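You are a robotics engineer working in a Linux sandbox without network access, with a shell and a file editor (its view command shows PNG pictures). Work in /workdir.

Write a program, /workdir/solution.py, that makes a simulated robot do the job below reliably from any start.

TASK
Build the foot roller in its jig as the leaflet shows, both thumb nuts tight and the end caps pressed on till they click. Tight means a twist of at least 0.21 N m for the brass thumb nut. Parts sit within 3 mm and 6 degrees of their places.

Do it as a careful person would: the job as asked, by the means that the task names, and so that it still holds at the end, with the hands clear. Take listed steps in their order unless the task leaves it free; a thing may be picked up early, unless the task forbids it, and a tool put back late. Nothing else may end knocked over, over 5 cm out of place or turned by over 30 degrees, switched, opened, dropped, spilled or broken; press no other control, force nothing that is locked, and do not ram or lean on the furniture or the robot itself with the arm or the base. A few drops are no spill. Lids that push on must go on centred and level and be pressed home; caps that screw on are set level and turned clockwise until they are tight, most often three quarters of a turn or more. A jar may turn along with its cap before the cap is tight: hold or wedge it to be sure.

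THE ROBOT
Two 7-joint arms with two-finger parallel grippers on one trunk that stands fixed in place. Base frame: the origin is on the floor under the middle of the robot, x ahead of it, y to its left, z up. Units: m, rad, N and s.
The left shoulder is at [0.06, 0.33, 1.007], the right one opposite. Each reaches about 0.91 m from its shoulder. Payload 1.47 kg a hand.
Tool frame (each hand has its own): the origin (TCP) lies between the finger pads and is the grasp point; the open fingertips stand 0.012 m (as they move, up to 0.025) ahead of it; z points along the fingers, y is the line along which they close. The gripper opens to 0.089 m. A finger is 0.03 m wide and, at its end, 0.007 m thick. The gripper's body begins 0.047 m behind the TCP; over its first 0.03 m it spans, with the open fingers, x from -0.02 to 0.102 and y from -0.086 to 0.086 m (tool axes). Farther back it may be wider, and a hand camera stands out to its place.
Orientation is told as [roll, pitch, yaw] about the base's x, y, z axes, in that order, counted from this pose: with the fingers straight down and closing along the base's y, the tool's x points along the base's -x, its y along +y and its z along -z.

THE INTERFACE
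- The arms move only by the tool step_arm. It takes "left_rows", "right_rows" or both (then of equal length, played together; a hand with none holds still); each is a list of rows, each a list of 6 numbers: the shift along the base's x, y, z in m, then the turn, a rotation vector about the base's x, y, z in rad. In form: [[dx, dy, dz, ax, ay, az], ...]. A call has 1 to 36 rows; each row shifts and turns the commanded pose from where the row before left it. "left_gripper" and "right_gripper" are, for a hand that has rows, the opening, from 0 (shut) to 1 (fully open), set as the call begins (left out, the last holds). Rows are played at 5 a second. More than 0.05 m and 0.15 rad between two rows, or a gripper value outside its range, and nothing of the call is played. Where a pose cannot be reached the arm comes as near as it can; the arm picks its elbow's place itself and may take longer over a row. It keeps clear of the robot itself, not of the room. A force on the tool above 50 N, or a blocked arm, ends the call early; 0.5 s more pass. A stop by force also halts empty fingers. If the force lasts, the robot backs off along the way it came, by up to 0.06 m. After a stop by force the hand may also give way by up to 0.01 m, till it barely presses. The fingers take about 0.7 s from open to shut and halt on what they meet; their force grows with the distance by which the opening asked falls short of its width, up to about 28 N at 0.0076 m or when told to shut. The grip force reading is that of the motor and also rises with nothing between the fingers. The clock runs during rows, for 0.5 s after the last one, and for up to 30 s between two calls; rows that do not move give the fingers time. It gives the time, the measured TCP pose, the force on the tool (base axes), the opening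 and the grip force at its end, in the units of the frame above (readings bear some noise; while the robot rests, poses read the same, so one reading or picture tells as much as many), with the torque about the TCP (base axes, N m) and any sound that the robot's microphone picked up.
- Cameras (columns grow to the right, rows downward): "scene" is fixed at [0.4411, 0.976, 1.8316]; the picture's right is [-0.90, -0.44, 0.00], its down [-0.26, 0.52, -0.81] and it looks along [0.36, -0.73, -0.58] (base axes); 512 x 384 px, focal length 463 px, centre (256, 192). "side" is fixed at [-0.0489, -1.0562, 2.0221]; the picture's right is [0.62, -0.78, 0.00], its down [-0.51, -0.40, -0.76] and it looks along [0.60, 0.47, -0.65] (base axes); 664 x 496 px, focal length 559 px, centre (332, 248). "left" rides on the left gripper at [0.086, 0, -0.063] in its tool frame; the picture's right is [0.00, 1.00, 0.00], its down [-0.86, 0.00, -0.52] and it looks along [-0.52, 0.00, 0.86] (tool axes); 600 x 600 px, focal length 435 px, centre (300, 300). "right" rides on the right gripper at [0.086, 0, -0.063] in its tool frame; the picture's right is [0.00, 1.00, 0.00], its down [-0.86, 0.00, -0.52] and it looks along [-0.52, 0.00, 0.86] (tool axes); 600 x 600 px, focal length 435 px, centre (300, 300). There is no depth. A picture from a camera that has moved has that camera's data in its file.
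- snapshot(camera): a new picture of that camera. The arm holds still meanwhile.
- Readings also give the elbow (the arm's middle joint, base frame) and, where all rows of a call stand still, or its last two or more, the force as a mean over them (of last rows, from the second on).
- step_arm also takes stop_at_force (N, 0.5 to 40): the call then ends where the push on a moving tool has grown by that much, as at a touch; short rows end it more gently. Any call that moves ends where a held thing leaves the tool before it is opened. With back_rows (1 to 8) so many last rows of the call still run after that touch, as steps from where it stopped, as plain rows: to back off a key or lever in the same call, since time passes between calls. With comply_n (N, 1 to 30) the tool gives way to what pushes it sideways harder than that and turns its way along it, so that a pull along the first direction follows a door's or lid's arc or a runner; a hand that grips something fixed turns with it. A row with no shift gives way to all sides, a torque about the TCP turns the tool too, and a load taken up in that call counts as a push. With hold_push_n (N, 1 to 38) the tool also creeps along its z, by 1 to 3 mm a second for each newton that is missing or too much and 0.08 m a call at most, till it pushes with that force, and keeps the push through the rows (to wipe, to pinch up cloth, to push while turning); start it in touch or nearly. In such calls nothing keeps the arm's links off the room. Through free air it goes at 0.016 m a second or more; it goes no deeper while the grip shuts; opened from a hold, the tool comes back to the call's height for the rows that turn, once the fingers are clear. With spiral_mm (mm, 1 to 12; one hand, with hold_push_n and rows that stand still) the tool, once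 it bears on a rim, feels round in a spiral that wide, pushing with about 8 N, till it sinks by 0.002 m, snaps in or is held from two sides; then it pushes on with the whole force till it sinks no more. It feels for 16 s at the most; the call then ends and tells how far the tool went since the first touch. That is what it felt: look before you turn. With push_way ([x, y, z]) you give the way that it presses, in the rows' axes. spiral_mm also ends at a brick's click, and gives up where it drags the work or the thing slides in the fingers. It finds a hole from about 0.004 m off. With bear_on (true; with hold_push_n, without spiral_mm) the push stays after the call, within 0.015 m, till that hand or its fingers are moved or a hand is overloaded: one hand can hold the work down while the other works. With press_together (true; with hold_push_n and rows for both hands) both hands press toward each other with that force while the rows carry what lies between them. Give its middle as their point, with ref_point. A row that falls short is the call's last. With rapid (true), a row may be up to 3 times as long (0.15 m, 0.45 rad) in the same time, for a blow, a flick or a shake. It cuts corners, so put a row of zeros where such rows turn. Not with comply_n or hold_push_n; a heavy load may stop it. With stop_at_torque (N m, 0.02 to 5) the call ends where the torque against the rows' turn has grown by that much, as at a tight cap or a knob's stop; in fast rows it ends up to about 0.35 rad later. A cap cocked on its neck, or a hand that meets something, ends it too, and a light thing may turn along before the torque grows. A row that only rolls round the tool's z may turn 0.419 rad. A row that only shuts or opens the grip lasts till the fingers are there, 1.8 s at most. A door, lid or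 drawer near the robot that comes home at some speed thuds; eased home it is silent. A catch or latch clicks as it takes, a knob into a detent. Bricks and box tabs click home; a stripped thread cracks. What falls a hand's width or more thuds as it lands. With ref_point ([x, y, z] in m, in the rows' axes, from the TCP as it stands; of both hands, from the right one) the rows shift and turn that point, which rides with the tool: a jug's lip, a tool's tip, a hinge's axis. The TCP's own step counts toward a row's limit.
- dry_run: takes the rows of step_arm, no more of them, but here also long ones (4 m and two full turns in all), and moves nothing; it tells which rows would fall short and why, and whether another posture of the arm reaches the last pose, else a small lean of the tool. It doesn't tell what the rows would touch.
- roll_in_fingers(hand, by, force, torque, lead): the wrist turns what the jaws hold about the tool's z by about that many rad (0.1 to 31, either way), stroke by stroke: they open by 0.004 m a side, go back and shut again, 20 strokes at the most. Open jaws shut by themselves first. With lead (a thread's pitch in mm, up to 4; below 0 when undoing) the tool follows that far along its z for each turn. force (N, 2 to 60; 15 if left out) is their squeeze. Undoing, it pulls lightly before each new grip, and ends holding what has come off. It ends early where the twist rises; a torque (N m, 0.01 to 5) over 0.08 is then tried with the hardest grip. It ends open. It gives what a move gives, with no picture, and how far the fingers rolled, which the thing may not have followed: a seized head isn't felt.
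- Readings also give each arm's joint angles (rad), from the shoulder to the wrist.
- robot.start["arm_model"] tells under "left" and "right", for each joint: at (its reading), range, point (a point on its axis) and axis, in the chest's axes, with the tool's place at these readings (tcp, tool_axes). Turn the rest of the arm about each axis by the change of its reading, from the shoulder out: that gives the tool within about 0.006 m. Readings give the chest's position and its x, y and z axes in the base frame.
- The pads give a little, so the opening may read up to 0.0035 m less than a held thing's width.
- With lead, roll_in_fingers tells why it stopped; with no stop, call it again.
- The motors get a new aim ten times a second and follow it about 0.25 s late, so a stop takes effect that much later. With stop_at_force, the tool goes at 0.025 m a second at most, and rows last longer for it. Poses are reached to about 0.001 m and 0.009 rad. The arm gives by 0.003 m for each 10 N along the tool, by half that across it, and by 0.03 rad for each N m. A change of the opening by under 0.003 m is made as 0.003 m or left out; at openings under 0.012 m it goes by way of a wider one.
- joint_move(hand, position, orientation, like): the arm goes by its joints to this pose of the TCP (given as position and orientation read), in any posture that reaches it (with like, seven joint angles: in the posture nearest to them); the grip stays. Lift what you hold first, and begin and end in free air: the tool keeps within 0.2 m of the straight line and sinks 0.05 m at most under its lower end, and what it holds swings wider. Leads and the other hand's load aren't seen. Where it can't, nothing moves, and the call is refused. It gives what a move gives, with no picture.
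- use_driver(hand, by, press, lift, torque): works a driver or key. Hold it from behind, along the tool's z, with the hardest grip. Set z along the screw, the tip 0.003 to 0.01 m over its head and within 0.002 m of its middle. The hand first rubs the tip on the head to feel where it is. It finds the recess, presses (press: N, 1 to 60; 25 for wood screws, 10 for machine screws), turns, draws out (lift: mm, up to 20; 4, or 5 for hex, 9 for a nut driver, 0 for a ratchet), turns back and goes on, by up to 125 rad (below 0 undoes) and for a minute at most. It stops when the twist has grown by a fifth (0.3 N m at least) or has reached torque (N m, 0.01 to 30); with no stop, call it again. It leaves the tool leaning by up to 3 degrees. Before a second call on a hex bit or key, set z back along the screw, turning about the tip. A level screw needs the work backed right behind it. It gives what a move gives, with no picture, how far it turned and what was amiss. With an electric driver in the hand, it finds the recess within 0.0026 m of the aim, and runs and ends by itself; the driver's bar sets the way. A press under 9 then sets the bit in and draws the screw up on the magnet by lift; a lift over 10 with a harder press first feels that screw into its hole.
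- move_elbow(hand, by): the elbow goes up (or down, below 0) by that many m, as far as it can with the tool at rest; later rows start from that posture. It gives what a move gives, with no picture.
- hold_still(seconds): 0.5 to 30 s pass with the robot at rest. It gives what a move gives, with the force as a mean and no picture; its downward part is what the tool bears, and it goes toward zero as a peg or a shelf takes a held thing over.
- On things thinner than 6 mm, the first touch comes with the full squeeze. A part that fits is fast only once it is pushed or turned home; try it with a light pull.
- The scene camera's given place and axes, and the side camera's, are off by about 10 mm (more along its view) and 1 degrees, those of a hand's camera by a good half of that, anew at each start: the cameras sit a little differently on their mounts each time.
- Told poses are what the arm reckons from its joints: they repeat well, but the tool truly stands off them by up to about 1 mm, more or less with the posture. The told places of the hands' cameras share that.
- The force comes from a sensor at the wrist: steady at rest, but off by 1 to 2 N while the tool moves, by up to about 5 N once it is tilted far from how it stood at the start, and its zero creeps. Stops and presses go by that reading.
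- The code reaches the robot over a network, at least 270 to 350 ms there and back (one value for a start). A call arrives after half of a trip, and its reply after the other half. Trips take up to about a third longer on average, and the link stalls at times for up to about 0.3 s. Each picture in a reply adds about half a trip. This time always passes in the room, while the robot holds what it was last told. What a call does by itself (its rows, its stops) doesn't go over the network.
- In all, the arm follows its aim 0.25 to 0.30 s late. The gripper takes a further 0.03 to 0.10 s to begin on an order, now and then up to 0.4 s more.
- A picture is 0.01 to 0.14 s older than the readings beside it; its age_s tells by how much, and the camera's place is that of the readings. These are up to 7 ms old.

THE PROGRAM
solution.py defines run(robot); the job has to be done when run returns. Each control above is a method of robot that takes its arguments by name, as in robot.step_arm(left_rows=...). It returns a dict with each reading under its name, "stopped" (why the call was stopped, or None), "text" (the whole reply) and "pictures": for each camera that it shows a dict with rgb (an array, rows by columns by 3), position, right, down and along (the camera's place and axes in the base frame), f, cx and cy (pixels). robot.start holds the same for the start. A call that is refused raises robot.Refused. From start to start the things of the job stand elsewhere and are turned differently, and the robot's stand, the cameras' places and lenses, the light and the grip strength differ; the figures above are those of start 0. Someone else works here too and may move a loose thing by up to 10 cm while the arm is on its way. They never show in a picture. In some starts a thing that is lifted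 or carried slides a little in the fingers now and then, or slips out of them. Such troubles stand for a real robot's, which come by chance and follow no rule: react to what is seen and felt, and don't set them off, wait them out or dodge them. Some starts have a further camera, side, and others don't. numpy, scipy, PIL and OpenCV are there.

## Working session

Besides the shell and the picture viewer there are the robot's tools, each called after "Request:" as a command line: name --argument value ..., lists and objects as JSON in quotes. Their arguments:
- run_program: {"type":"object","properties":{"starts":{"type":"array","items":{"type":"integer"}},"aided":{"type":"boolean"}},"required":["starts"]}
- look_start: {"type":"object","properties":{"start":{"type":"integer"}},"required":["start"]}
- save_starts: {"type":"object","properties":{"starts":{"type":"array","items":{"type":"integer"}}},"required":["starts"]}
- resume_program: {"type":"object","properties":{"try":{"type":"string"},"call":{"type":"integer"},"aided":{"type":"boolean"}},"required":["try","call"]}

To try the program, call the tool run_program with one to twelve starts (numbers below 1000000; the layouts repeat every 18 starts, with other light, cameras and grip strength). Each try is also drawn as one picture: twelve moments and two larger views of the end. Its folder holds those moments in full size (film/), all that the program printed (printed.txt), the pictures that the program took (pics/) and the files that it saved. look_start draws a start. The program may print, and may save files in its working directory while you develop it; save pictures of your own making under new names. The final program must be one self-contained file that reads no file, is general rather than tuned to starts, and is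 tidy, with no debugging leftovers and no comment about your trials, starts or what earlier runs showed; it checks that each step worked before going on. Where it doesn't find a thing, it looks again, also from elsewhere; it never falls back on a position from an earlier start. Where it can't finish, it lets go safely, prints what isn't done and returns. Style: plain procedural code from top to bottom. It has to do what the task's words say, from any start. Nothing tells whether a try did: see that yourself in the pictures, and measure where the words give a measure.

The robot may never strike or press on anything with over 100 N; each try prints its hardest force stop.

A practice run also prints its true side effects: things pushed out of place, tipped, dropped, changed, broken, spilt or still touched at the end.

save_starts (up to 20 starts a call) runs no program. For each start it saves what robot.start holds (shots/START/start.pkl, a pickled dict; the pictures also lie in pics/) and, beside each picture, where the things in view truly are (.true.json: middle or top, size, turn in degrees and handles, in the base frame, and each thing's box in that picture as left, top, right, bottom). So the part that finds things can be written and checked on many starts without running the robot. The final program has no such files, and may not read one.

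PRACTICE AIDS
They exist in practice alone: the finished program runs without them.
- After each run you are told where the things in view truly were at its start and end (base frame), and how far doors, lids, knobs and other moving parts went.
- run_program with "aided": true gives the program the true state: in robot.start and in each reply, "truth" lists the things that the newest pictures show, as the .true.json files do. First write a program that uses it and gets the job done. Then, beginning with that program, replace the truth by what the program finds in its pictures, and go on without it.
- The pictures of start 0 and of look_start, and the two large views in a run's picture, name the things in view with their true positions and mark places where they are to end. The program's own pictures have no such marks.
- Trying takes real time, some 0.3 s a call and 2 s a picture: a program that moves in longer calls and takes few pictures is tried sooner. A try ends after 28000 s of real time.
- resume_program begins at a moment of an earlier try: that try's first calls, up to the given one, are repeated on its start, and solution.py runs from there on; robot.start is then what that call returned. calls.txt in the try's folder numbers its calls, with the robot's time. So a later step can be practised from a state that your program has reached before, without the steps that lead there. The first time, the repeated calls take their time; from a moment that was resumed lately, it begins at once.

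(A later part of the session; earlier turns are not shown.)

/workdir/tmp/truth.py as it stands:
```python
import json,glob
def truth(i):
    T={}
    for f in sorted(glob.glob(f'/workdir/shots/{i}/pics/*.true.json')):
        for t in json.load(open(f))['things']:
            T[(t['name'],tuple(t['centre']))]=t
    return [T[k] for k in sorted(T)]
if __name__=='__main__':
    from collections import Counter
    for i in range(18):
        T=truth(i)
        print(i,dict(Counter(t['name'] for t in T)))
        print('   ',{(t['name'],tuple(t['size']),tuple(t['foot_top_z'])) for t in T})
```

```bash
cd /workdir; python3 -c "
import sys; sys.path.insert(0,'tmp')
from truth import truth
for i in range(18):
    T=truth(i)
    print('---',i)
    print('; '.join(f\"{t['name'][:4]} {t['centre'][0]:.3f},{t['centre'][1]:.3f}\"+(f\" z{t['centre'][2]}\" if t['foot_top_z'][0]!=0.749 else '')+(f\" TILT{t['tilt']} yaw{t['yaw']}\" if t['tilt'] or t['name']=='side bar' else '') for t in T))
    for t in T:
        ex=set(t)-{'name','centre','size','yaw','tilt','foot_top_z','box'}
        if ex: print(t)
"; python3 -c "
import pickle,numpy as np,cv2
s=pickle.load(open('shots/7/start.pkl','rb'))
im=s['pictures']['scene']['rgb'][:,:,::-1]
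cv2.imwrite('tmp/a.png',cv2.resize(im[110:384,100:470],None,fx=4,fy=4,interpolation=cv2.INTER_CUBIC))
"
```

```text
--- 0
blac 0.587,-0.522; bras 0.608,-0.470; bras 0.608,-0.399; jade 0.628,0.129; jade 0.764,0.068; ribb 0.648,0.200; ribb 0.682,-0.010; ribb 0.705,0.201; ribb 0.757,0.002; side 0.760,-0.505 TILT0 yaw-90.0; stud 0.671,0.060; stud 0.678,-0.612; stud 0.678,-0.541; stud 0.678,-0.470; stud 0.678,-0.399; stud 0.734,0.142
--- 1
blac 0.611,-0.523; bras 0.608,-0.470; bras 0.608,-0.399; jade 0.652,0.140; jade 0.796,0.090 z0.759; ribb 0.652,-0.002; ribb 0.652,0.211; ribb 0.728,-0.002; ribb 0.751,0.197; side 0.760,-0.505 TILT0 yaw-90.0; stud 0.652,0.069; stud 0.657,-0.611; stud 0.678,-0.541; stud 0.678,-0.470; stud 0.678,-0.399; stud 0.728,0.140
--- 2
blac 0.458,-0.441; bras 0.458,-0.370; bras 0.458,-0.299; jade 0.503,0.234; jade 0.595,0.150; ribb 0.500,0.092; ribb 0.505,0.305; ribb 0.576,0.091; ribb 0.581,0.304; side 0.610,-0.405 TILT0 yaw-90.0; stud 0.502,0.163; stud 0.523,-0.502; stud 0.528,-0.441; stud 0.528,-0.370; stud 0.528,-0.299; stud 0.565,0.243
--- 3
blac 0.558,-0.491; bras 0.558,-0.420; bras 0.558,-0.349; jade 0.531,0.194 z0.759 TILT83 yaw-108.0; jade 0.745,0.132 z0.759; ribb 0.592,0.270; ribb 0.600,0.057; ribb 0.665,0.203; ribb 0.691,0.048; side 0.702,-0.564 TILT0 yaw-82.0; stud 0.597,0.128; stud 0.628,-0.562; stud 0.628,-0.491; stud 0.628,-0.420; stud 0.628,-0.349; stud 0.673,0.119
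--- 4
blac 0.458,-0.541; bras 0.458,-0.470; bras 0.458,-0.399; jade 0.516,0.142; jade 0.572,0.071; ribb 0.496,0.000; ribb 0.496,0.213; ribb 0.572,0.000; ribb 0.572,0.213; side 0.610,-0.505 TILT0 yaw-90.0; stud 0.496,0.071; stud 0.528,-0.612; stud 0.528,-0.541; stud 0.528,-0.470; stud 0.528,-0.399; stud 0.598,0.156
--- 5
blac 0.608,-0.341; bras 0.608,-0.270; bras 0.608,-0.199; jade 0.658,0.340; jade 0.729,0.264; ribb 0.649,0.198; ribb 0.662,0.411; ribb 0.725,0.193; ribb 0.749,0.350; side 0.760,-0.305 TILT0 yaw-90.0; stud 0.653,0.269; stud 0.660,-0.444; stud 0.678,-0.351; stud 0.678,-0.270; stud 0.678,-0.199; stud 0.786,0.285 z0.763 TILT18 yaw98.0
--- 6
blac 0.558,-0.341; bras 0.558,-0.270; bras 0.558,-0.199; jade 0.675,0.268; jade 0.676,0.398; ribb 0.589,0.353; ribb 0.600,0.196; ribb 0.702,0.199; ribb 0.732,0.302 z0.759; side 0.720,-0.279 TILT0 yaw-78.0; stud 0.599,0.267; stud 0.628,-0.341; stud 0.628,-0.270; stud 0.628,-0.199; stud 0.674,0.339; stud 0.681,-0.434
--- 7
blac 0.508,-0.441; bras 0.508,-0.370; bras 0.508,-0.299; jade 0.551,0.232; jade 0.728,0.168 z0.759 TILT180 yaw-107.0; ribb 0.546,0.090; ribb 0.553,0.303; ribb 0.622,0.088; ribb 0.629,0.301; side 0.660,-0.405 TILT0 yaw-90.0; stud 0.548,0.161; stud 0.562,-0.503; stud 0.578,-0.441; stud 0.578,-0.370; stud 0.578,-0.299; stud 0.627,0.230
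--- 8
blac 0.608,-0.441; bras 0.608,-0.370; bras 0.608,-0.299; jade 0.650,0.236; jade 0.723,0.163; ribb 0.645,0.094; ribb 0.652,0.307; ribb 0.728,0.305; ribb 0.743,0.085; side 0.760,-0.405 TILT0 yaw-90.0; stud 0.647,0.165; stud 0.672,-0.585 z0.759 TILT90 yaw-7.0; stud 0.678,-0.441; stud 0.678,-0.370; stud 0.678,-0.299; stud 0.806,0.206 z0.759 TILT90 yaw79.0
--- 9
blac 0.558,-0.541; bras 0.558,-0.470; bras 0.558,-0.399; jade 0.602,0.140; jade 0.678,0.069; ribb 0.575,0.202; ribb 0.602,-0.002; ribb 0.706,-0.013; ribb 0.743,0.081 z0.759; side 0.710,-0.505 TILT0 yaw-90.0; stud 0.602,0.069; stud 0.612,-0.629; stud 0.628,-0.541; stud 0.628,-0.470; stud 0.628,-0.399; stud 0.682,0.209
--- 10
blac 0.558,-0.341; bras 0.558,-0.270; bras 0.558,-0.199; jade 0.618,0.352; jade 0.748,0.254 z0.759 TILT97 yaw-74.0; ribb 0.595,0.199; ribb 0.615,0.411; ribb 0.670,0.192; ribb 0.703,0.414; side 0.710,-0.305 TILT0 yaw-90.0; stud 0.602,0.270; stud 0.614,-0.401; stud 0.625,-0.329; stud 0.628,-0.270; stud 0.628,-0.199; stud 0.684,0.334
--- 11
blac 0.558,-0.541; bras 0.558,-0.470; bras 0.558,-0.399; jade 0.602,0.140; jade 0.678,0.069; ribb 0.602,-0.002; ribb 0.602,0.211; ribb 0.697,-0.009; ribb 0.734,0.219 z0.763 TILT17 yaw100.0; side 0.710,-0.505 TILT0 yaw-90.0; stud 0.602,0.069; stud 0.628,-0.612; stud 0.628,-0.470; stud 0.628,-0.399; stud 0.642,-0.554; stud 0.678,0.140
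--- 12
blac 0.558,-0.391; bras 0.558,-0.320; bras 0.558,-0.249; jade 0.594,0.279; jade 0.655,0.211; ribb 0.573,0.335; ribb 0.591,0.137; ribb 0.667,0.136; ribb 0.746,0.253 z0.759; side 0.710,-0.355 TILT0 yaw-90.0; stud 0.628,-0.462; stud 0.628,-0.391; stud 0.628,-0.320; stud 0.628,-0.249; stud 0.670,0.278; stud 0.733,0.371 z0.759
--- 13
blac 0.558,-0.391; bras 0.558,-0.320; bras 0.558,-0.249; jade 0.611,0.283; jade 0.703,0.211; ribb 0.604,0.141; ribb 0.615,0.353; ribb 0.679,0.137; ribb 0.713,0.338; side 0.710,-0.355 TILT0 yaw-90.0; stud 0.607,0.212; stud 0.628,-0.462; stud 0.628,-0.391; stud 0.628,-0.320; stud 0.628,-0.249; stud 0.714,0.277
--- 14
blac 0.437,-0.421; bras 0.458,-0.370; bras 0.458,-0.299; jade 0.532,0.281; jade 0.614,0.167; ribb 0.459,0.303 z0.764 TILT20 yaw-171.0; ribb 0.510,0.098; ribb 0.586,0.098; ribb 0.620,0.322; side 0.614,-0.464 TILT0 yaw-106.0; stud 0.505,-0.438; stud 0.510,0.169; stud 0.515,-0.584 z0.759 TILT90 yaw-173.0; stud 0.528,-0.370; stud 0.528,-0.299; stud 0.604,0.238
--- 15
blac 0.608,-0.391; bras 0.608,-0.320; bras 0.608,-0.249; jade 0.662,0.294; jade 0.715,0.209; ribb 0.652,0.148; ribb 0.652,0.361; ribb 0.728,0.148; ribb 0.728,0.361; side 0.774,-0.331 TILT0 yaw104.0; stud 0.652,0.219; stud 0.678,-0.462; stud 0.678,-0.391; stud 0.678,-0.320; stud 0.678,-0.249; stud 0.746,0.290
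--- 16
blac 0.500,-0.521; bras 0.508,-0.420; bras 0.508,-0.349; jade 0.552,0.190; jade 0.628,0.119; ribb 0.552,0.048; ribb 0.552,0.261; ribb 0.628,0.048; ribb 0.628,0.261; side 0.660,-0.455 TILT0 yaw-90.0; stud 0.552,0.119; stud 0.578,-0.562; stud 0.578,-0.491; stud 0.578,-0.420; stud 0.578,-0.349; stud 0.706,0.173 z0.759 TILT90 yaw85.0
--- 17
blac 0.558,-0.391; bras 0.558,-0.320; bras 0.558,-0.249; jade 0.596,0.285; jade 0.709,0.202; ribb 0.580,0.348; ribb 0.599,0.143; ribb 0.675,0.145; ribb 0.683,0.361; side 0.710,-0.355 TILT0 yaw-90.0; stud 0.598,0.214; stud 0.614,-0.535 z0.759 TILT90 yaw-2.0; stud 0.628,-0.391; stud 0.628,-0.320; stud 0.628,-0.249; stud 0.685,0.293
```

View /workdir/tmp/a.png

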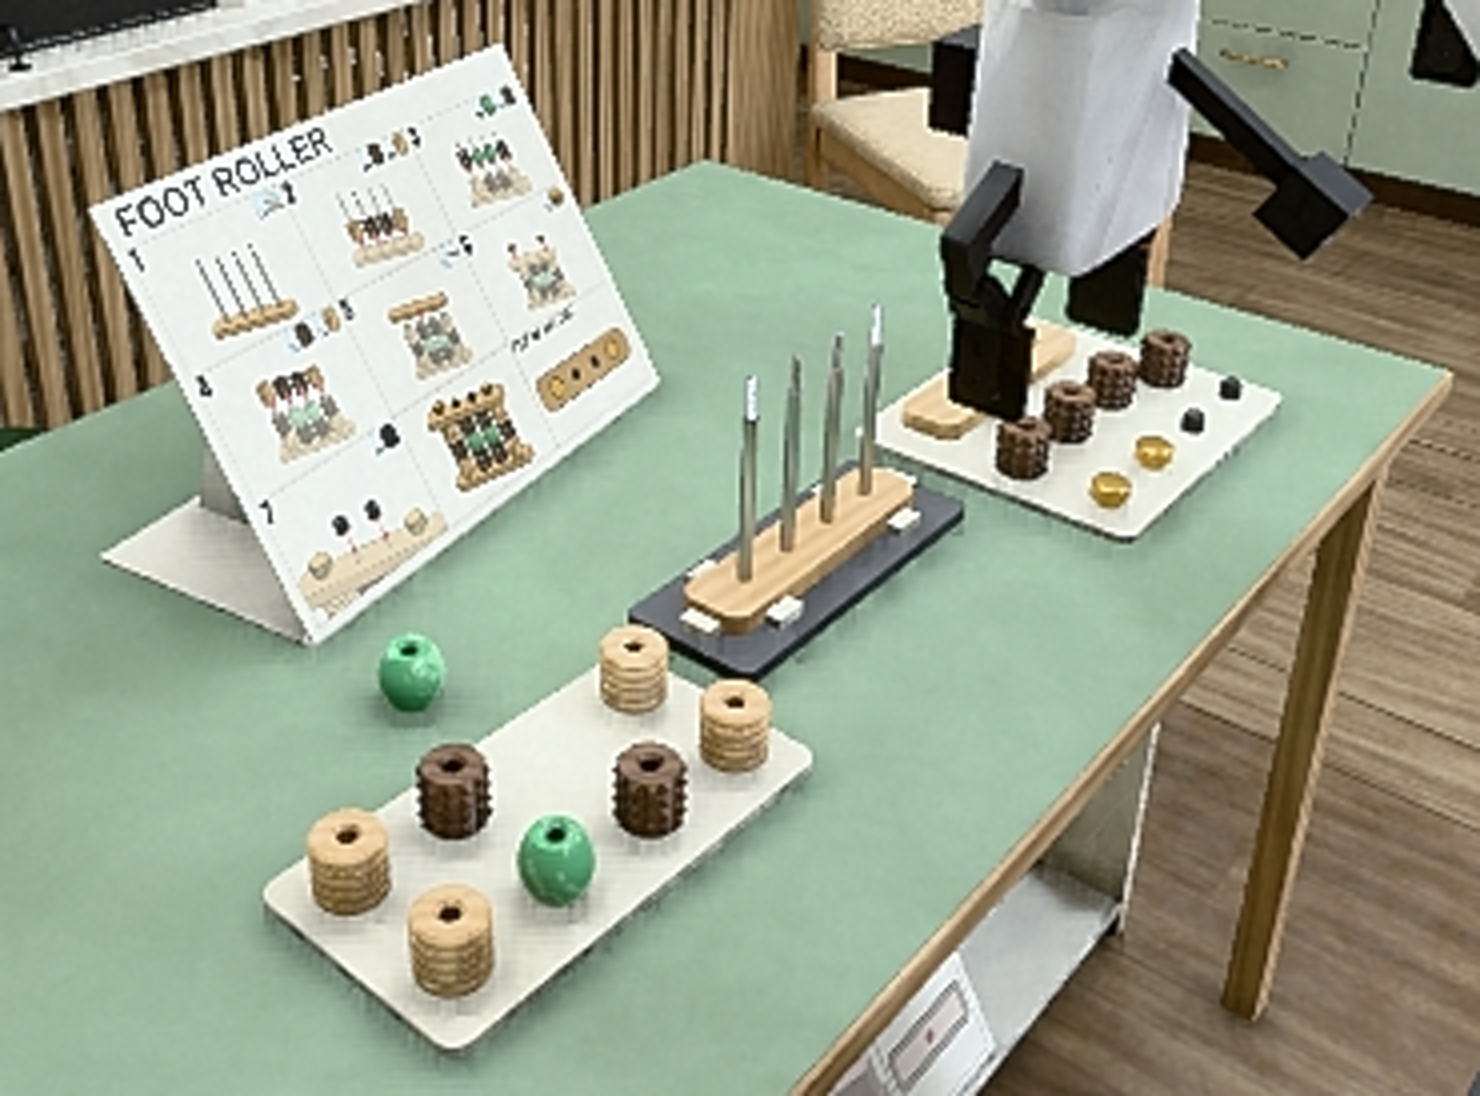

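```bash
cd /workdir; cat > solution.py <<'E'
import numpy as np, pickle, time
from scipy.spatial.transform import Rotation as Rot
R0=np.diag([-1.,1,-1])
def Rm(rpy): return Rot.from_euler('xyz',rpy).as_matrix()@R0
def run(robot):
    st=dict(robot.start)
    shots=[]
    def go(h,p,rpy,g=None):
        p0=np.array(st[h+'_position']); Ra=Rm(st[h+'_orientation']); Rb=Rm(rpy)
        d=np.array(p)-p0; w=Rot.from_matrix(Rb@Ra.T).as_rotvec()
        n=int(max(np.linalg.norm(d)/0.04,np.linalg.norm(w)/0.12))+1
        kw={h+'_rows':[list(np.r_[d,w]/n)]*n+[[0.]*6]*2}
        if g is not None: kw[h+'_gripper']=g
        t=time.time()
        r=robot.step_arm(**kw); st.update(r)
        print(time.time()-t,list(r.get('pictures',{})),r['text'])
        return r
    def snap(h):
        t=time.time()
        r=robot.snapshot(camera=h); print(time.time()-t, r.keys(), r['text'])
        shots.append((h,r['pictures'][h],dict((k,v) for k,v in st.items() if k!='pictures')))
    print([m for m in dir(robot) if not m.startswith('_')])
    go('right',[0.6,-0.4,1.1],[0,0,0]); snap('right')
    go('right',[0.69,-0.2,1.02],[0,0,0]); snap('right')
    go('right',[0.78,-0.2,1.05],[0,-0.5,0]); snap('right')
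    go('right',[0.82,-0.13,1.0],[0,-0.5,0]); snap('right')
    go('right',[0.82,-0.27,1.0],[0,-0.5,0]); snap('right')
    go('right',[0.66,-0.5,1.0],[0,0,0]); snap('right')
    go('right',[0.62,-0.5,0.85],[0,0,0]); snap('right')
    go('right',[0.6,-0.5,1.05],[0,0,0]);
    go('left',[0.69,0.1,1.0],[0,0,0]); snap('left')
    go('left',[0.69,0.1,0.87],[0,0,0]); snap('left')
    pickle.dump(shots,open('shots.pkl','wb'))
E
```

```text
(no output)
```

Request:
run_program --starts '[0]' --aided true

```text
start 0: the program ran to its end; ended at 30 s after 19 calls; force stops 0; side effects: none; picture: runs/003_start0/film.png
truly, at the start (base frame, m): ribbed roller middle [0.648, 0.2, 0.768], turned -81.0 degrees; studded roller middle [0.734, 0.142, 0.768], turned -81.0 degrees; studded roller middle [0.678, -0.541, 0.768], turned -90.0 degrees; ribbed roller middle [0.682, -0.01, 0.768], turned -81.0 degrees; studded roller middle [0.678, -0.399, 0.768], turned -90.0 degrees; jade roller middle [0.628, 0.129, 0.768], turned -135.0 degrees; jade roller middle [0.764, 0.068, 0.768], turned -168.0 degrees; studded roller middle [0.678, -0.612, 0.768], turned -90.0 degrees; ribbed roller middle [0.705, 0.201, 0.768], turned 94.0 degrees; studded roller middle [0.678, -0.47, 0.768], turned -90.0 degrees; studded roller middle [0.671, 0.06, 0.768], turned -81.0 degrees; ribbed roller middle [0.757, 0.002, 0.768], turned -81.0 degrees; side bar middle [0.76, -0.505, 0.757], turned -90.0 degrees; brass thumb nut middle [0.608, -0.399, 0.758], turned 90.0 degrees; black end cap middle [0.587, -0.522, 0.757], turned 134.0 degrees; brass thumb nut middle [0.608, -0.47, 0.758], turned 90.0 degrees
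truly, at the end (base frame, m): ribbed roller middle [0.648, 0.2, 0.768], turned -81.0 degrees; studded roller middle [0.734, 0.142, 0.768], turned -81.0 degrees; studded roller middle [0.678, -0.541, 0.768], turned -90.0 degrees; ribbed roller middle [0.682, -0.01, 0.768], turned -81.0 degrees; studded roller middle [0.678, -0.399, 0.768], turned -90.0 degrees; jade roller middle [0.628, 0.129, 0.768], turned -135.0 degrees; jade roller middle [0.764, 0.068, 0.768], turned -168.0 degrees; studded roller middle [0.678, -0.612, 0.768], turned -90.0 degrees; ribbed roller middle [0.705, 0.201, 0.768], turned 94.0 degrees; studded roller middle [0.678, -0.47, 0.768], turned -90.0 degrees; studded roller middle [0.671, 0.06, 0.768], turned -81.0 degrees; ribbed roller middle [0.757, 0.002, 0.768], turned -81.0 degrees; side bar middle [0.76, -0.505, 0.757], turned -90.0 degrees; brass thumb nut middle [0.608, -0.399, 0.758], turned 90.0 degrees; black end cap middle [0.587, -0.522, 0.757], turned 134.0 degrees; brass thumb nut middle [0.608, -0.47, 0.758], turned 90.0 degrees
539, 1.293]
right_position: [0.5996, -0.5002, 1.05]
right_orientation: [0.002, 0.0, 0.002]
right_force: [0.0, 0.1, -0.1]
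right_mean force: [0.1, 0.08, 0.23]
right_wrist_torque: [0.0, 0.01, -0.01]
right_width: 0.0887
right_gripper_force: 0.1
right_joint angles: [0.574, 1.014, -1.738, 1.325, 1.052, 1.84, 2.269]
right_elbow: [0.293, -0.2411, 1.169]
right joints allow a turn about the tool's z of: [0.873, -5.76]
chest position: [0.0, 0.0, 1.0067]
chest axes: [[1.0, 0.0, 0.0], [0.0, 1.0, 0.0], [0.0, 0.0, 1.0]]
2.8719582557678223 [] time_s: 27.0
left_position: [0.6761, 0.1196, 1.0061]
left_orientation: [0.002, 0.002, -0.003]
left_force: [-0.1, -0.1, -0.3]
left_wrist_torque: [0.03, -0.02, 0.01]
left_width: 0.0887
left_gripper_force: 0.0
left_joint angles: [-2.306, -1.211, 1.391, 0.853, 1.403, 1.937, 3.056]
left_elbow: [0.28, 0.1641, 1.119]
left hand out of reach, approached as far as the arm can: row 13 (row 13: joint 7 at its end (1 is at the shoulder); short by 0.024 m and 0.0 rad)
right_position: [0.6, -0.5, 1.0496]
right_orientation: [0.002, 0.0, 0.002]
right_force: [0.2, 0.0, 0.0]
right_wrist_torque: [-0.01, 0.03, -0.01]
right_width: 0.0887
right_gripper_force: 0.0
right_joint angles: [0.572, 1.016, -1.737, 1.325, 1.052, 1.84, 2.271]
right_elbow: [0.293, -0.2411, 1.169]
left joints allow a turn about the tool's z of: [6.109, 0.0]
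chest position: [0.0, -0.0001, 1.0067]
chest axes: [[1.0, -0.0001, 0.0], [0.0001, 1.0, 0.0], [0.0, 0.0, 1.0]]
0.7218115329742432 dict_keys(['stopped', 'text', 'taken', 'truth', 'pictures']) taken
1.3591313362121582 [] time_s: 29.6
left_position: [0.6904, 0.0999, 0.871]
left_orientation: [0.0, 0.0, -0.003]
left_force: [0.1, -0.1, -0.1]
left_mean force: [0.08, -0.02, -0.58]
left_wrist_torque: [-0.01, -0.01, 0.0]
left_width: 0.0887
left_gripper_force: 0.0
left_joint angles: [-2.194, -1.408, 1.489, 1.056, 1.468, 1.721, 3.018]
left_elbow: [0.2709, 0.1258, 1.0589]
right_position: [0.5998, -0.5003, 1.0498]
right_orientation: [0.002, 0.0, 0.002]
right_force: [0.0, 0.1, 0.0]
right_mean force: [0.21, 0.02, 0.12]
right_wrist_torque: [-0.03, 0.0, -0.01]
right_width: 0.0887
right_gripper_force: 0.1
right_joint angles: [0.572, 1.014, -1.737, 1.325, 1.052, 1.84, 2.271]
right_elbow: [0.293, -0.2411, 1.169]
left joints allow a turn about the tool's z of: [6.109, 0.0]
chest position: [0.0, 0.0, 1.0067]
chest axes: [[1.0, 0.0, 0.0], [0.0, 1.0, 0.0], [0.0, 0.0, 1.0]]
0.8521602153778076 dict_keys(['stopped', 'text', 'taken', 'truth', 'pictures']) taken
```

```bash
cd /workdir; ls -R runs/003_start0; cat runs/003_start0/calls.txt | cut -c1-200; grep -v -E "^(left_|chest|right_(force|wrist|width|gripper|mean))" runs/003_start0/printed.txt | head -80
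```

```text
runs/003_start0:
calls.txt
film
film.png
pics
printed.txt
shots.pkl
solution.py

runs/003_start0/film:
00_0s.png
01_6s.png
02_6s.png
03_12s.png
04_12s.png
05_18s.png
06_18s.png
07_23s.png
08_23s.png
09_30s.png
10_30s.png
11_30s.png

runs/003_start0/pics:
000_left.json
000_left.png
000_right.json
000_right.png
000_scene.json
000_scene.png
000_side.json
000_side.png
002_right.json
002_right.png
005_right.json
005_right.png
007_right.json
007_right.png
010_right.json
010_right.png
012_right.json
012_right.png
015_right.json
015_right.png
017_right.json
017_right.png
021_left.json
021_left.png
024_left.json
024_left.png
1 3.3 s step_arm
2 3.7 s snapshot
3 6.4 s step_arm
4 6.8 s snapshot
5 9.2 s step_arm
6 9.6 s snapshot
7 11.9 s step_arm
8 12.3 s snapshot
9 14.5 s step_arm
10 14.8 s snapshot
11 17.7 s step_arm
12 18.0 s snapshot
13 20.3 s step_arm
14 20.6 s snapshot
15 23.2 s step_arm
16 27.0 s step_arm
17 27.3 s snapshot
18 29.6 s step_arm
19 29.9 s snapshot
['Refused', 'start']
2.0899574756622314 [] time_s: 3.3
right_position: [0.5998, -0.3997, 1.1]
right_orientation: [0.002, 0.0, 0.002]
right_joint angles: [-0.265, 0.255, 0.169, 1.342, -0.042, 1.548, 3.039]
right_elbow: [0.182, -0.354, 1.277]
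right joints allow a turn about the tool's z of: [0.0, -6.283]
1.0291156768798828 dict_keys(['stopped', 'text', 'taken', 'truth', 'pictures']) taken
1.731642484664917 [] time_s: 6.4
right_position: [0.6896, -0.2001, 1.0202]
right_orientation: [-0.004, 0.0, -0.005]
right_joint angles: [0.677, 0.859, -1.037, 0.922, 0.71, 1.66, 3.063]
right_elbow: [0.2751, -0.2151, 1.178]
right joints allow a turn about the tool's z of: [0.0, -6.283]
0.8322246074676514 dict_keys(['stopped', 'text', 'taken', 'truth', 'pictures']) taken
1.421219825744629 [] time_s: 9.2
right_position: [0.78, -0.2001, 1.0503]
right_orientation: [0.001, -0.498, 0.002]
right_joint angles: [0.841, 0.813, -1.101, 1.194, 0.787, 1.026, 2.976]
right_elbow: [0.2479, -0.1901, 1.1911]
right joints allow a turn about the tool's z of: [0.175, -6.283]
0.766883373260498 dict_keys(['stopped', 'text', 'taken', 'truth', 'pictures']) taken
1.5105690956115723 [] time_s: 11.9
right_position: [0.8203, -0.1295, 0.9994]
right_orientation: [0.0, -0.501, 0.0]
right_joint angles: [0.761, 1.288, -1.611, 0.812, 1.428, 1.293, 3.065]
right_elbow: [0.3, -0.1741, 1.091]
right joints allow a turn about the tool's z of: [0.0, -6.109]
0.7925815582275391 dict_keys(['stopped', 'text', 'taken', 'truth', 'pictures']) taken
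1.3679325580596924 [] time_s: 14.5
right_position: [0.8193, -0.2698, 1.0004]
right_orientation: [0.0, -0.501, 0.0]
right_joint angles: [0.726, 1.241, -1.592, 1.079, 1.475, 1.278, 2.747]
right_elbow: [0.3019, -0.1859, 1.1028]
right joints allow a turn about the tool's z of: [0.175, -5.76]
0.7046232223510742 dict_keys(['stopped', 'text', 'taken', 'truth', 'pictures']) taken
1.868056297302246 [] time_s: 17.7
right_position: [0.6597, -0.5001, 1.0002]
right_orientation: [-0.002, -0.002, 0.0]
right_joint angles: [0.421, 1.108, -1.613, 1.131, 1.162, 1.794, 2.374]
right_elbow: [0.3201, -0.2709, 1.1401]
right joints allow a turn about the tool's z of: [0.698, -5.76]
0.8195552825927734 dict_keys(['stopped', 'text', 'taken', 'truth', 'pictures']) taken
1.4493257999420166 [] time_s: 20.3
right_position: [0.6203, -0.5004, 0.8502]
right_orientation: [0.002, 0.0, 0.0]
right_joint angles: [0.646, 1.278, -1.536, 1.607, 1.279, 1.527, 2.19]
right_elbow: [0.3162, -0.2031, 1.09]
right joints allow a turn about the tool's z of: [0.873, -5.76]
0.6929516792297363 dict_keys(['stopped', 'text', 'taken', 'truth', 'pictures']) taken
1.6927461624145508 [] time_s: 23.2
right_position: [0.5996, -0.5002, 1.05]
right_orientation: [0.002, 0.0, 0.002]
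right_joint angles: [0.574, 1.014, -1.738, 1.325, 1.052, 1.84, 2.269]
right_elbow: [0.293, -0.2411, 1.169]
right joints allow a turn about the tool's z of: [0.873, -5.76]
2.8719582557678223 [] time_s: 27.0
left hand out of reach, approached as far as the arm can: row 13 (row 13: joint 7 at its end (1 is at the shoulder); short by 0.024 m and 0.0 rad)
right_position: [0.6, -0.5, 1.0496]
right_orientation: [0.002, 0.0, 0.002]
right_joint angles: [0.572, 1.016, -1.737, 1.325, 1.052, 1.84, 2.271]
right_elbow: [0.293, -0.2411, 1.169]
left joints allow a turn about the tool's z of: [6.109, 0.0]
0.7218115329742432 dict_keys(['stopped', 'text', 'taken', 'truth', 'pictures']) taken
1.3591313362121582 [] time_s: 29.6
right_position: [0.5998, -0.5003, 1.0498]
right_orientation: [0.002, 0.0, 0.002]
right_joint angles: [0.572, 1.014, -1.737, 1.325, 1.052, 1.84, 2.271]
right_elbow: [0.293, -0.2411, 1.169]
left joints allow a turn about the tool's z of: [6.109, 0.0]
0.8521602153778076 dict_keys(['stopped', 'text', 'taken', 'truth', 'pictures']) taken
```

View /workdir/runs/003_start0/film.png

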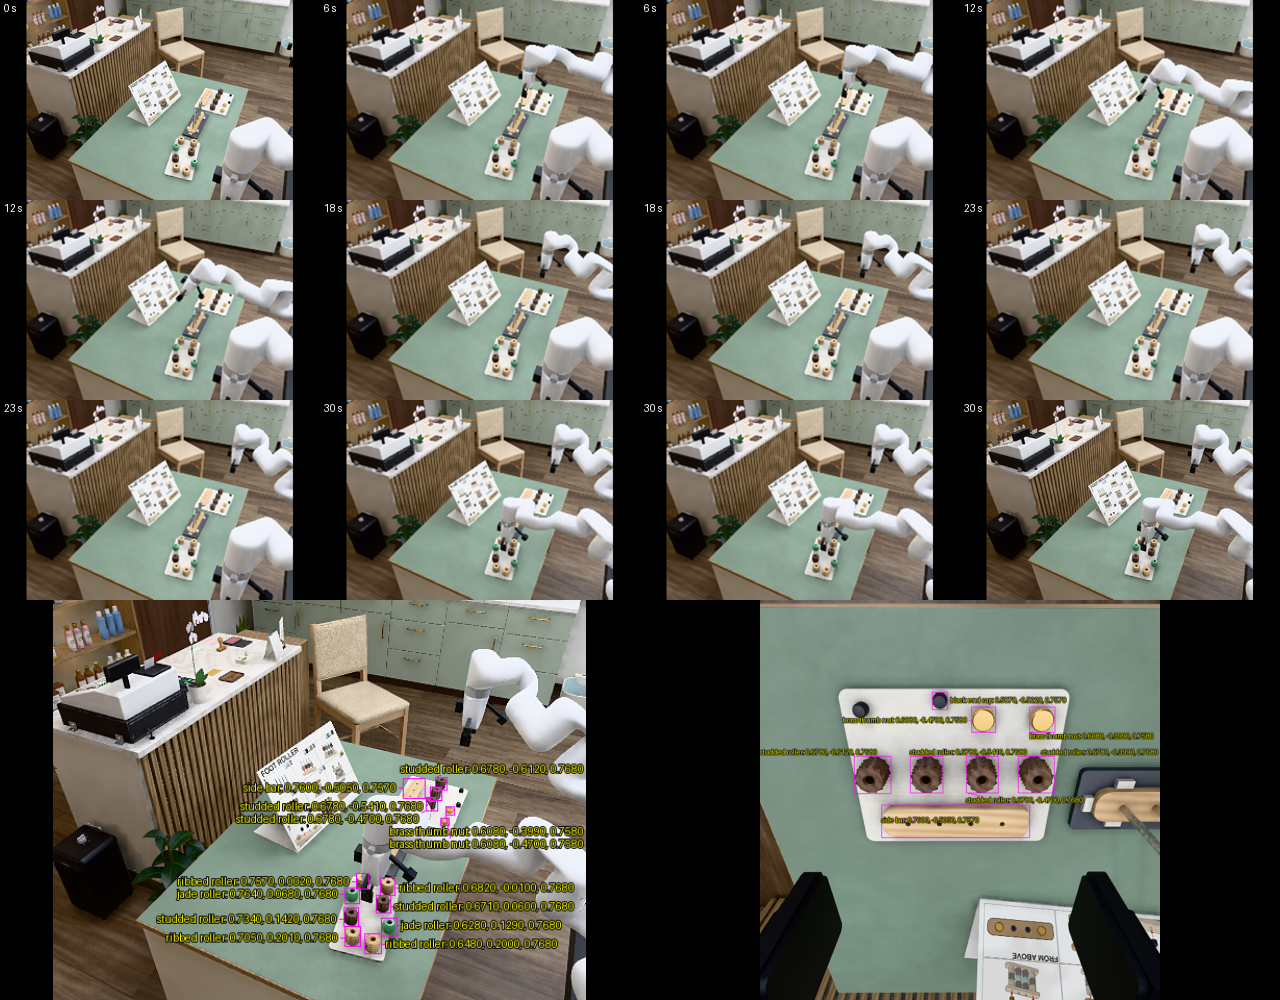

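```bash
cd /workdir; python3 -c "
import pickle,numpy as np,cv2
S=pickle.load(open('runs/003_start0/shots.pkl','rb'))
ims=[cv2.rotate(p['rgb'][:,:,::-1],cv2.ROTATE_180) for h,p,s in S]
cv2.imwrite('tmp/a.png',np.vstack([np.hstack(ims[0:3]),np.hstack([ims[5],ims[6],ims[7]])]))
cv2.imwrite('tmp/b.png',cv2.resize(np.hstack(ims[3:5]),None,fx=1.6,fy=1.6,interpolation=cv2.INTER_CUBIC))
"
```

```text
(no output)
```

View /workdir/tmp/a.png

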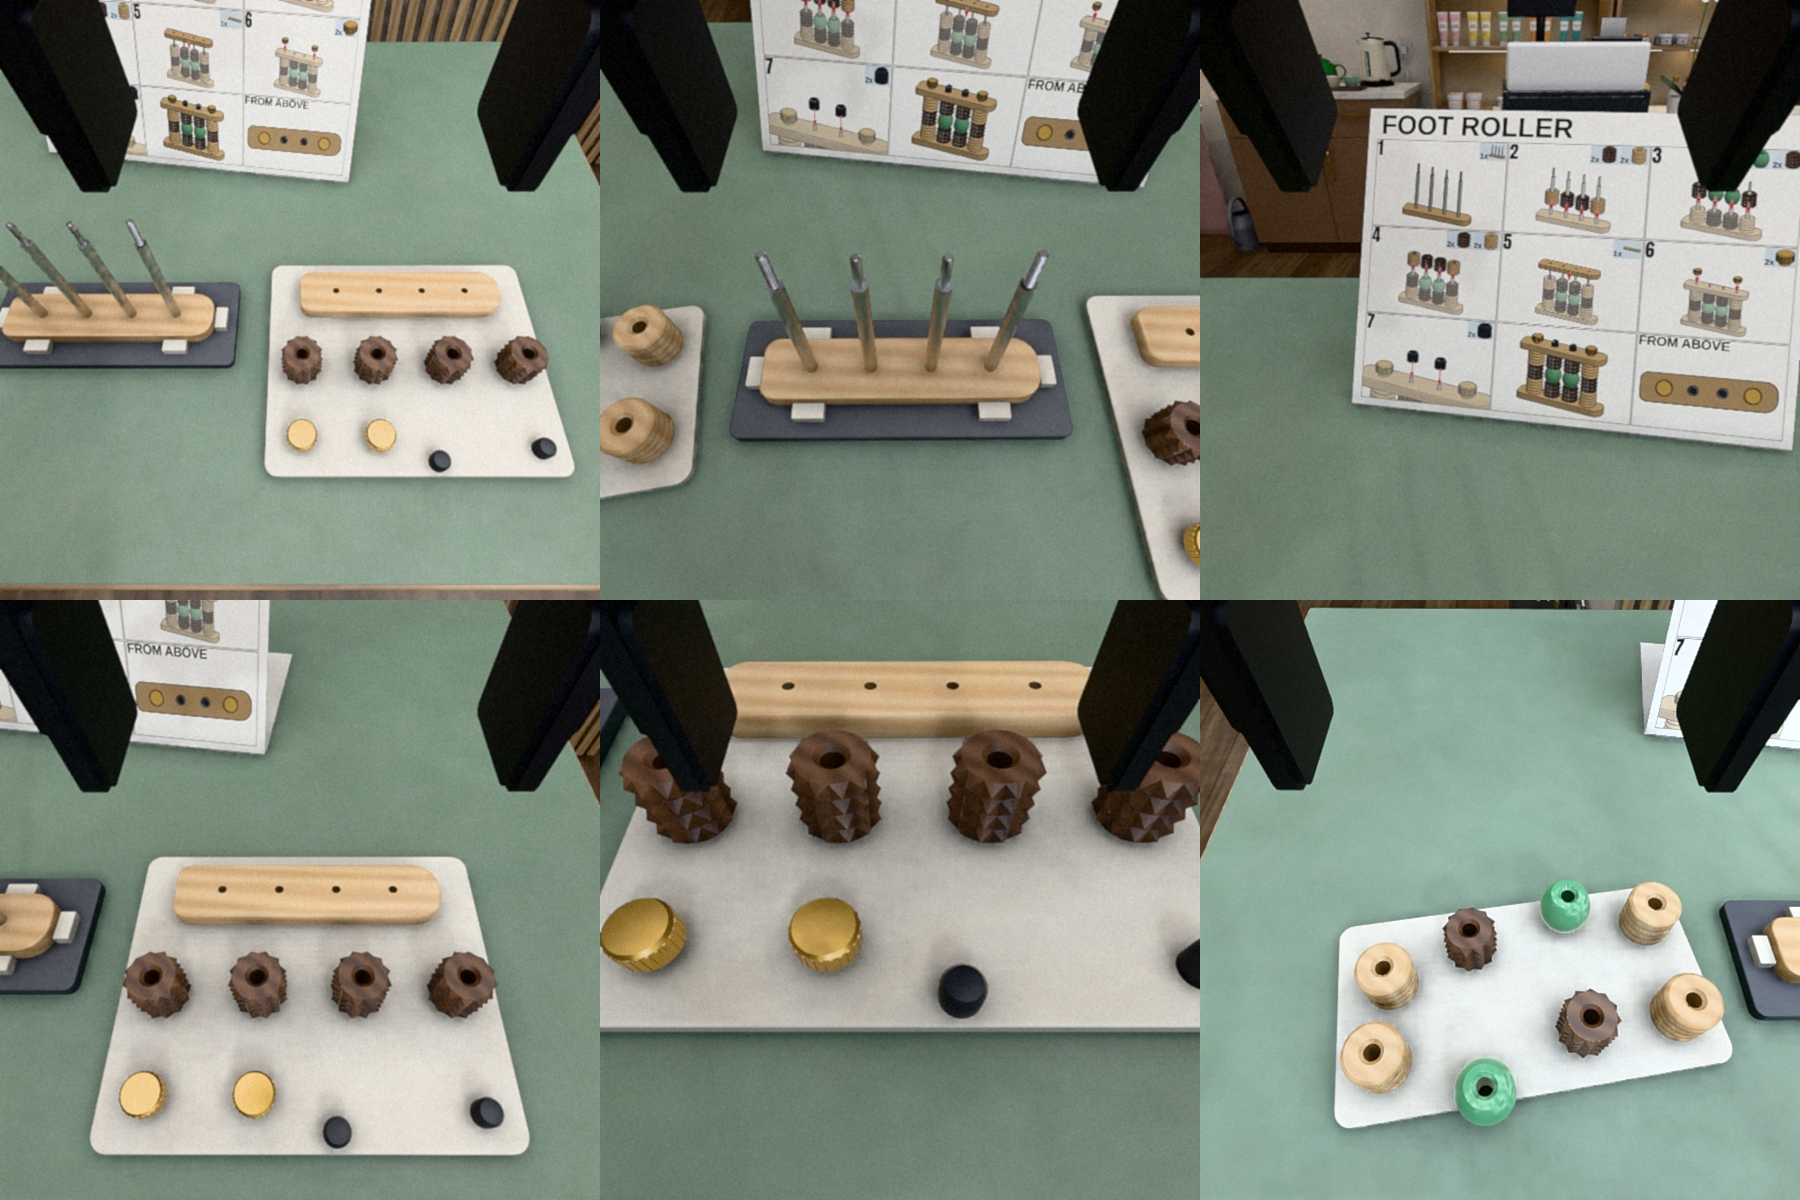

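View /workdir/tmp/b.png

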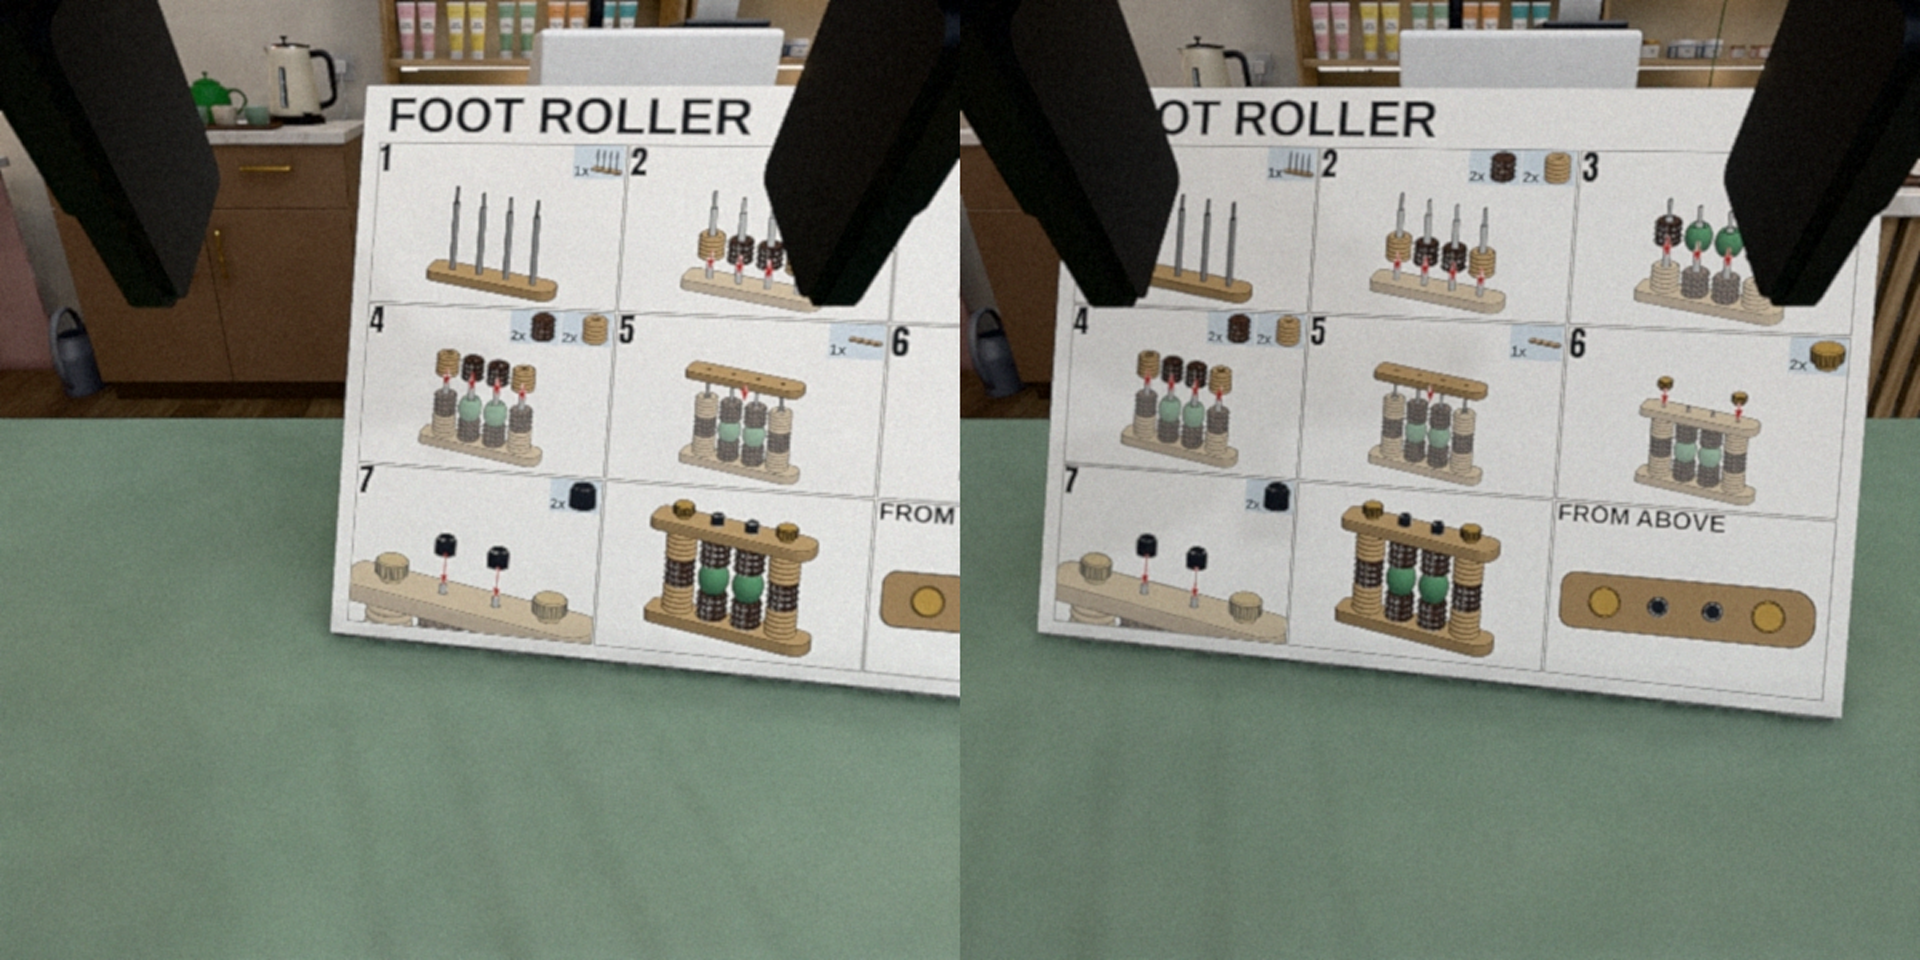

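```bash
cd /workdir; cat > tmp/geo.py <<'E'
import pickle,numpy as np,cv2
from scipy.spatial.transform import Rotation as Rot
def ray(p,u,v):
    d=p['along']+p['right']*(u-p['cx'])/p['f']+p['down']*(v-p['cy'])/p['f']
    return np.array(p['position']),d/np.linalg.norm(d)
def tri(rs):
    A=np.zeros((3,3));b=np.zeros(3)
    for o,d in rs:
        M=np.eye(3)-np.outer(d,d);A+=M;b+=M@o
    return np.linalg.solve(A,b)
def atz(p,u,v,z):
    o,d=ray(p,u,v);return o+d*(z-o[2])/d[2]
def ortho(p,z,x0,x1,y0,y1,res):
    X,Y=np.meshgrid(np.arange(x1,x0,-res),np.arange(y1,y0,-res),indexing='ij')
    P=np.stack([X,Y,np.full_like(X,z)],-1)-p['position']
    w=P@p['along']
    return cv2.remap(p['rgb'],(P@p['right']/w*p['f']+p['cx']).astype('f'),(P@p['down']/w*p['f']+p['cy']).astype('f'),cv2.INTER_CUBIC)
E
python3 -c "
import sys; sys.path.insert(0,'tmp')
from geo import *
S=pickle.load(open('runs/003_start0/shots.pkl','rb'))
P=[p for h,p,s in S]
f=lambda u,v:(599-u,599-v)
print('tip R',tri([ray(P[0],*f(131,221)),ray(P[1],*f(443,253))]))
print('tip 3',tri([ray(P[0],*f(70,224)),ray(P[1],*f(348,257))]))
print('foot R',tri([ray(P[0],*f(176,314)),ray(P[1],*f(391,365))]))
for u,v in [(161,255),(256,257),(348,257),(443,253)]: print(atz(P[1],*f(u,v),0.915))
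for u,v in [(211,368),(272,368),(331,367),(391,366)]: print(atz(P[1],*f(u,v),0.765))
for u,v in [(222,289),(279,289),(336,289),(393,289)]: print(atz(P[5],*f(u,v),0.765))
cv2.imwrite('tmp/a.png',cv2.resize(cv2.rotate(P[1]['rgb'][:,:,::-1],cv2.ROTATE_180)[230:450,120:480],None,fx=4,fy=4,interpolation=cv2.INTER_CUBIC))
ims=[]
for i in range(18):
    s=pickle.load(open(f'shots/{i}/start.pkl','rb'))
    c=max(['scene','side'],key=lambda c:-s['pictures'][c]['along'][2])
    im=ortho(s['pictures'][c],0.75,0.35,1.15,-0.75,0.55,0.003)[:,:,::-1].copy()
    for x in np.arange(.4,1.15,.1): cv2.line(im,(0,int((1.15-x)/.003)),(8,int((1.15-x)/.003)),(0,0,255))
    for y in np.arange(-.7,.55,.1): cv2.line(im,(int((.55-y)/.003),im.shape[0]),(int((.55-y)/.003),im.shape[0]-(16 if abs(y)<.01 else 8)),(0,0,255))
    cv2.putText(im,str(i),(15,25),0,1,(0,255,255),2); ims.append(im)
ims+=[ims[0]*0]*2
cv2.imwrite('tmp/b.png',np.vstack([np.hstack(ims[4*r:4*r+4]) for r in range(5)]))
"
```

```text
tip R [ 0.733058   -0.2713217   0.91225439]
tip 3 [ 0.73205738 -0.22442101  0.91022363]
foot R [ 0.73179544 -0.27128101  0.77096146]
[ 0.73007791 -0.13324648  0.915     ]
[ 0.72872286 -0.17928032  0.915     ]
[ 0.72857439 -0.22373493  0.915     ]
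[ 0.73083409 -0.27012647  0.915     ]
[ 0.73274831 -0.13157864  0.765     ]
[ 0.73254867 -0.17929939  0.765     ]
[ 0.73319116 -0.22552553  0.765     ]
[ 0.73383246 -0.27268847  0.765     ]
[ 0.76353648 -0.4373157   0.765     ]
[ 0.76361394 -0.4837647   0.765     ]
[ 0.76369143 -0.53023103  0.765     ]
[ 0.76376895 -0.57671471  0.765     ]
```

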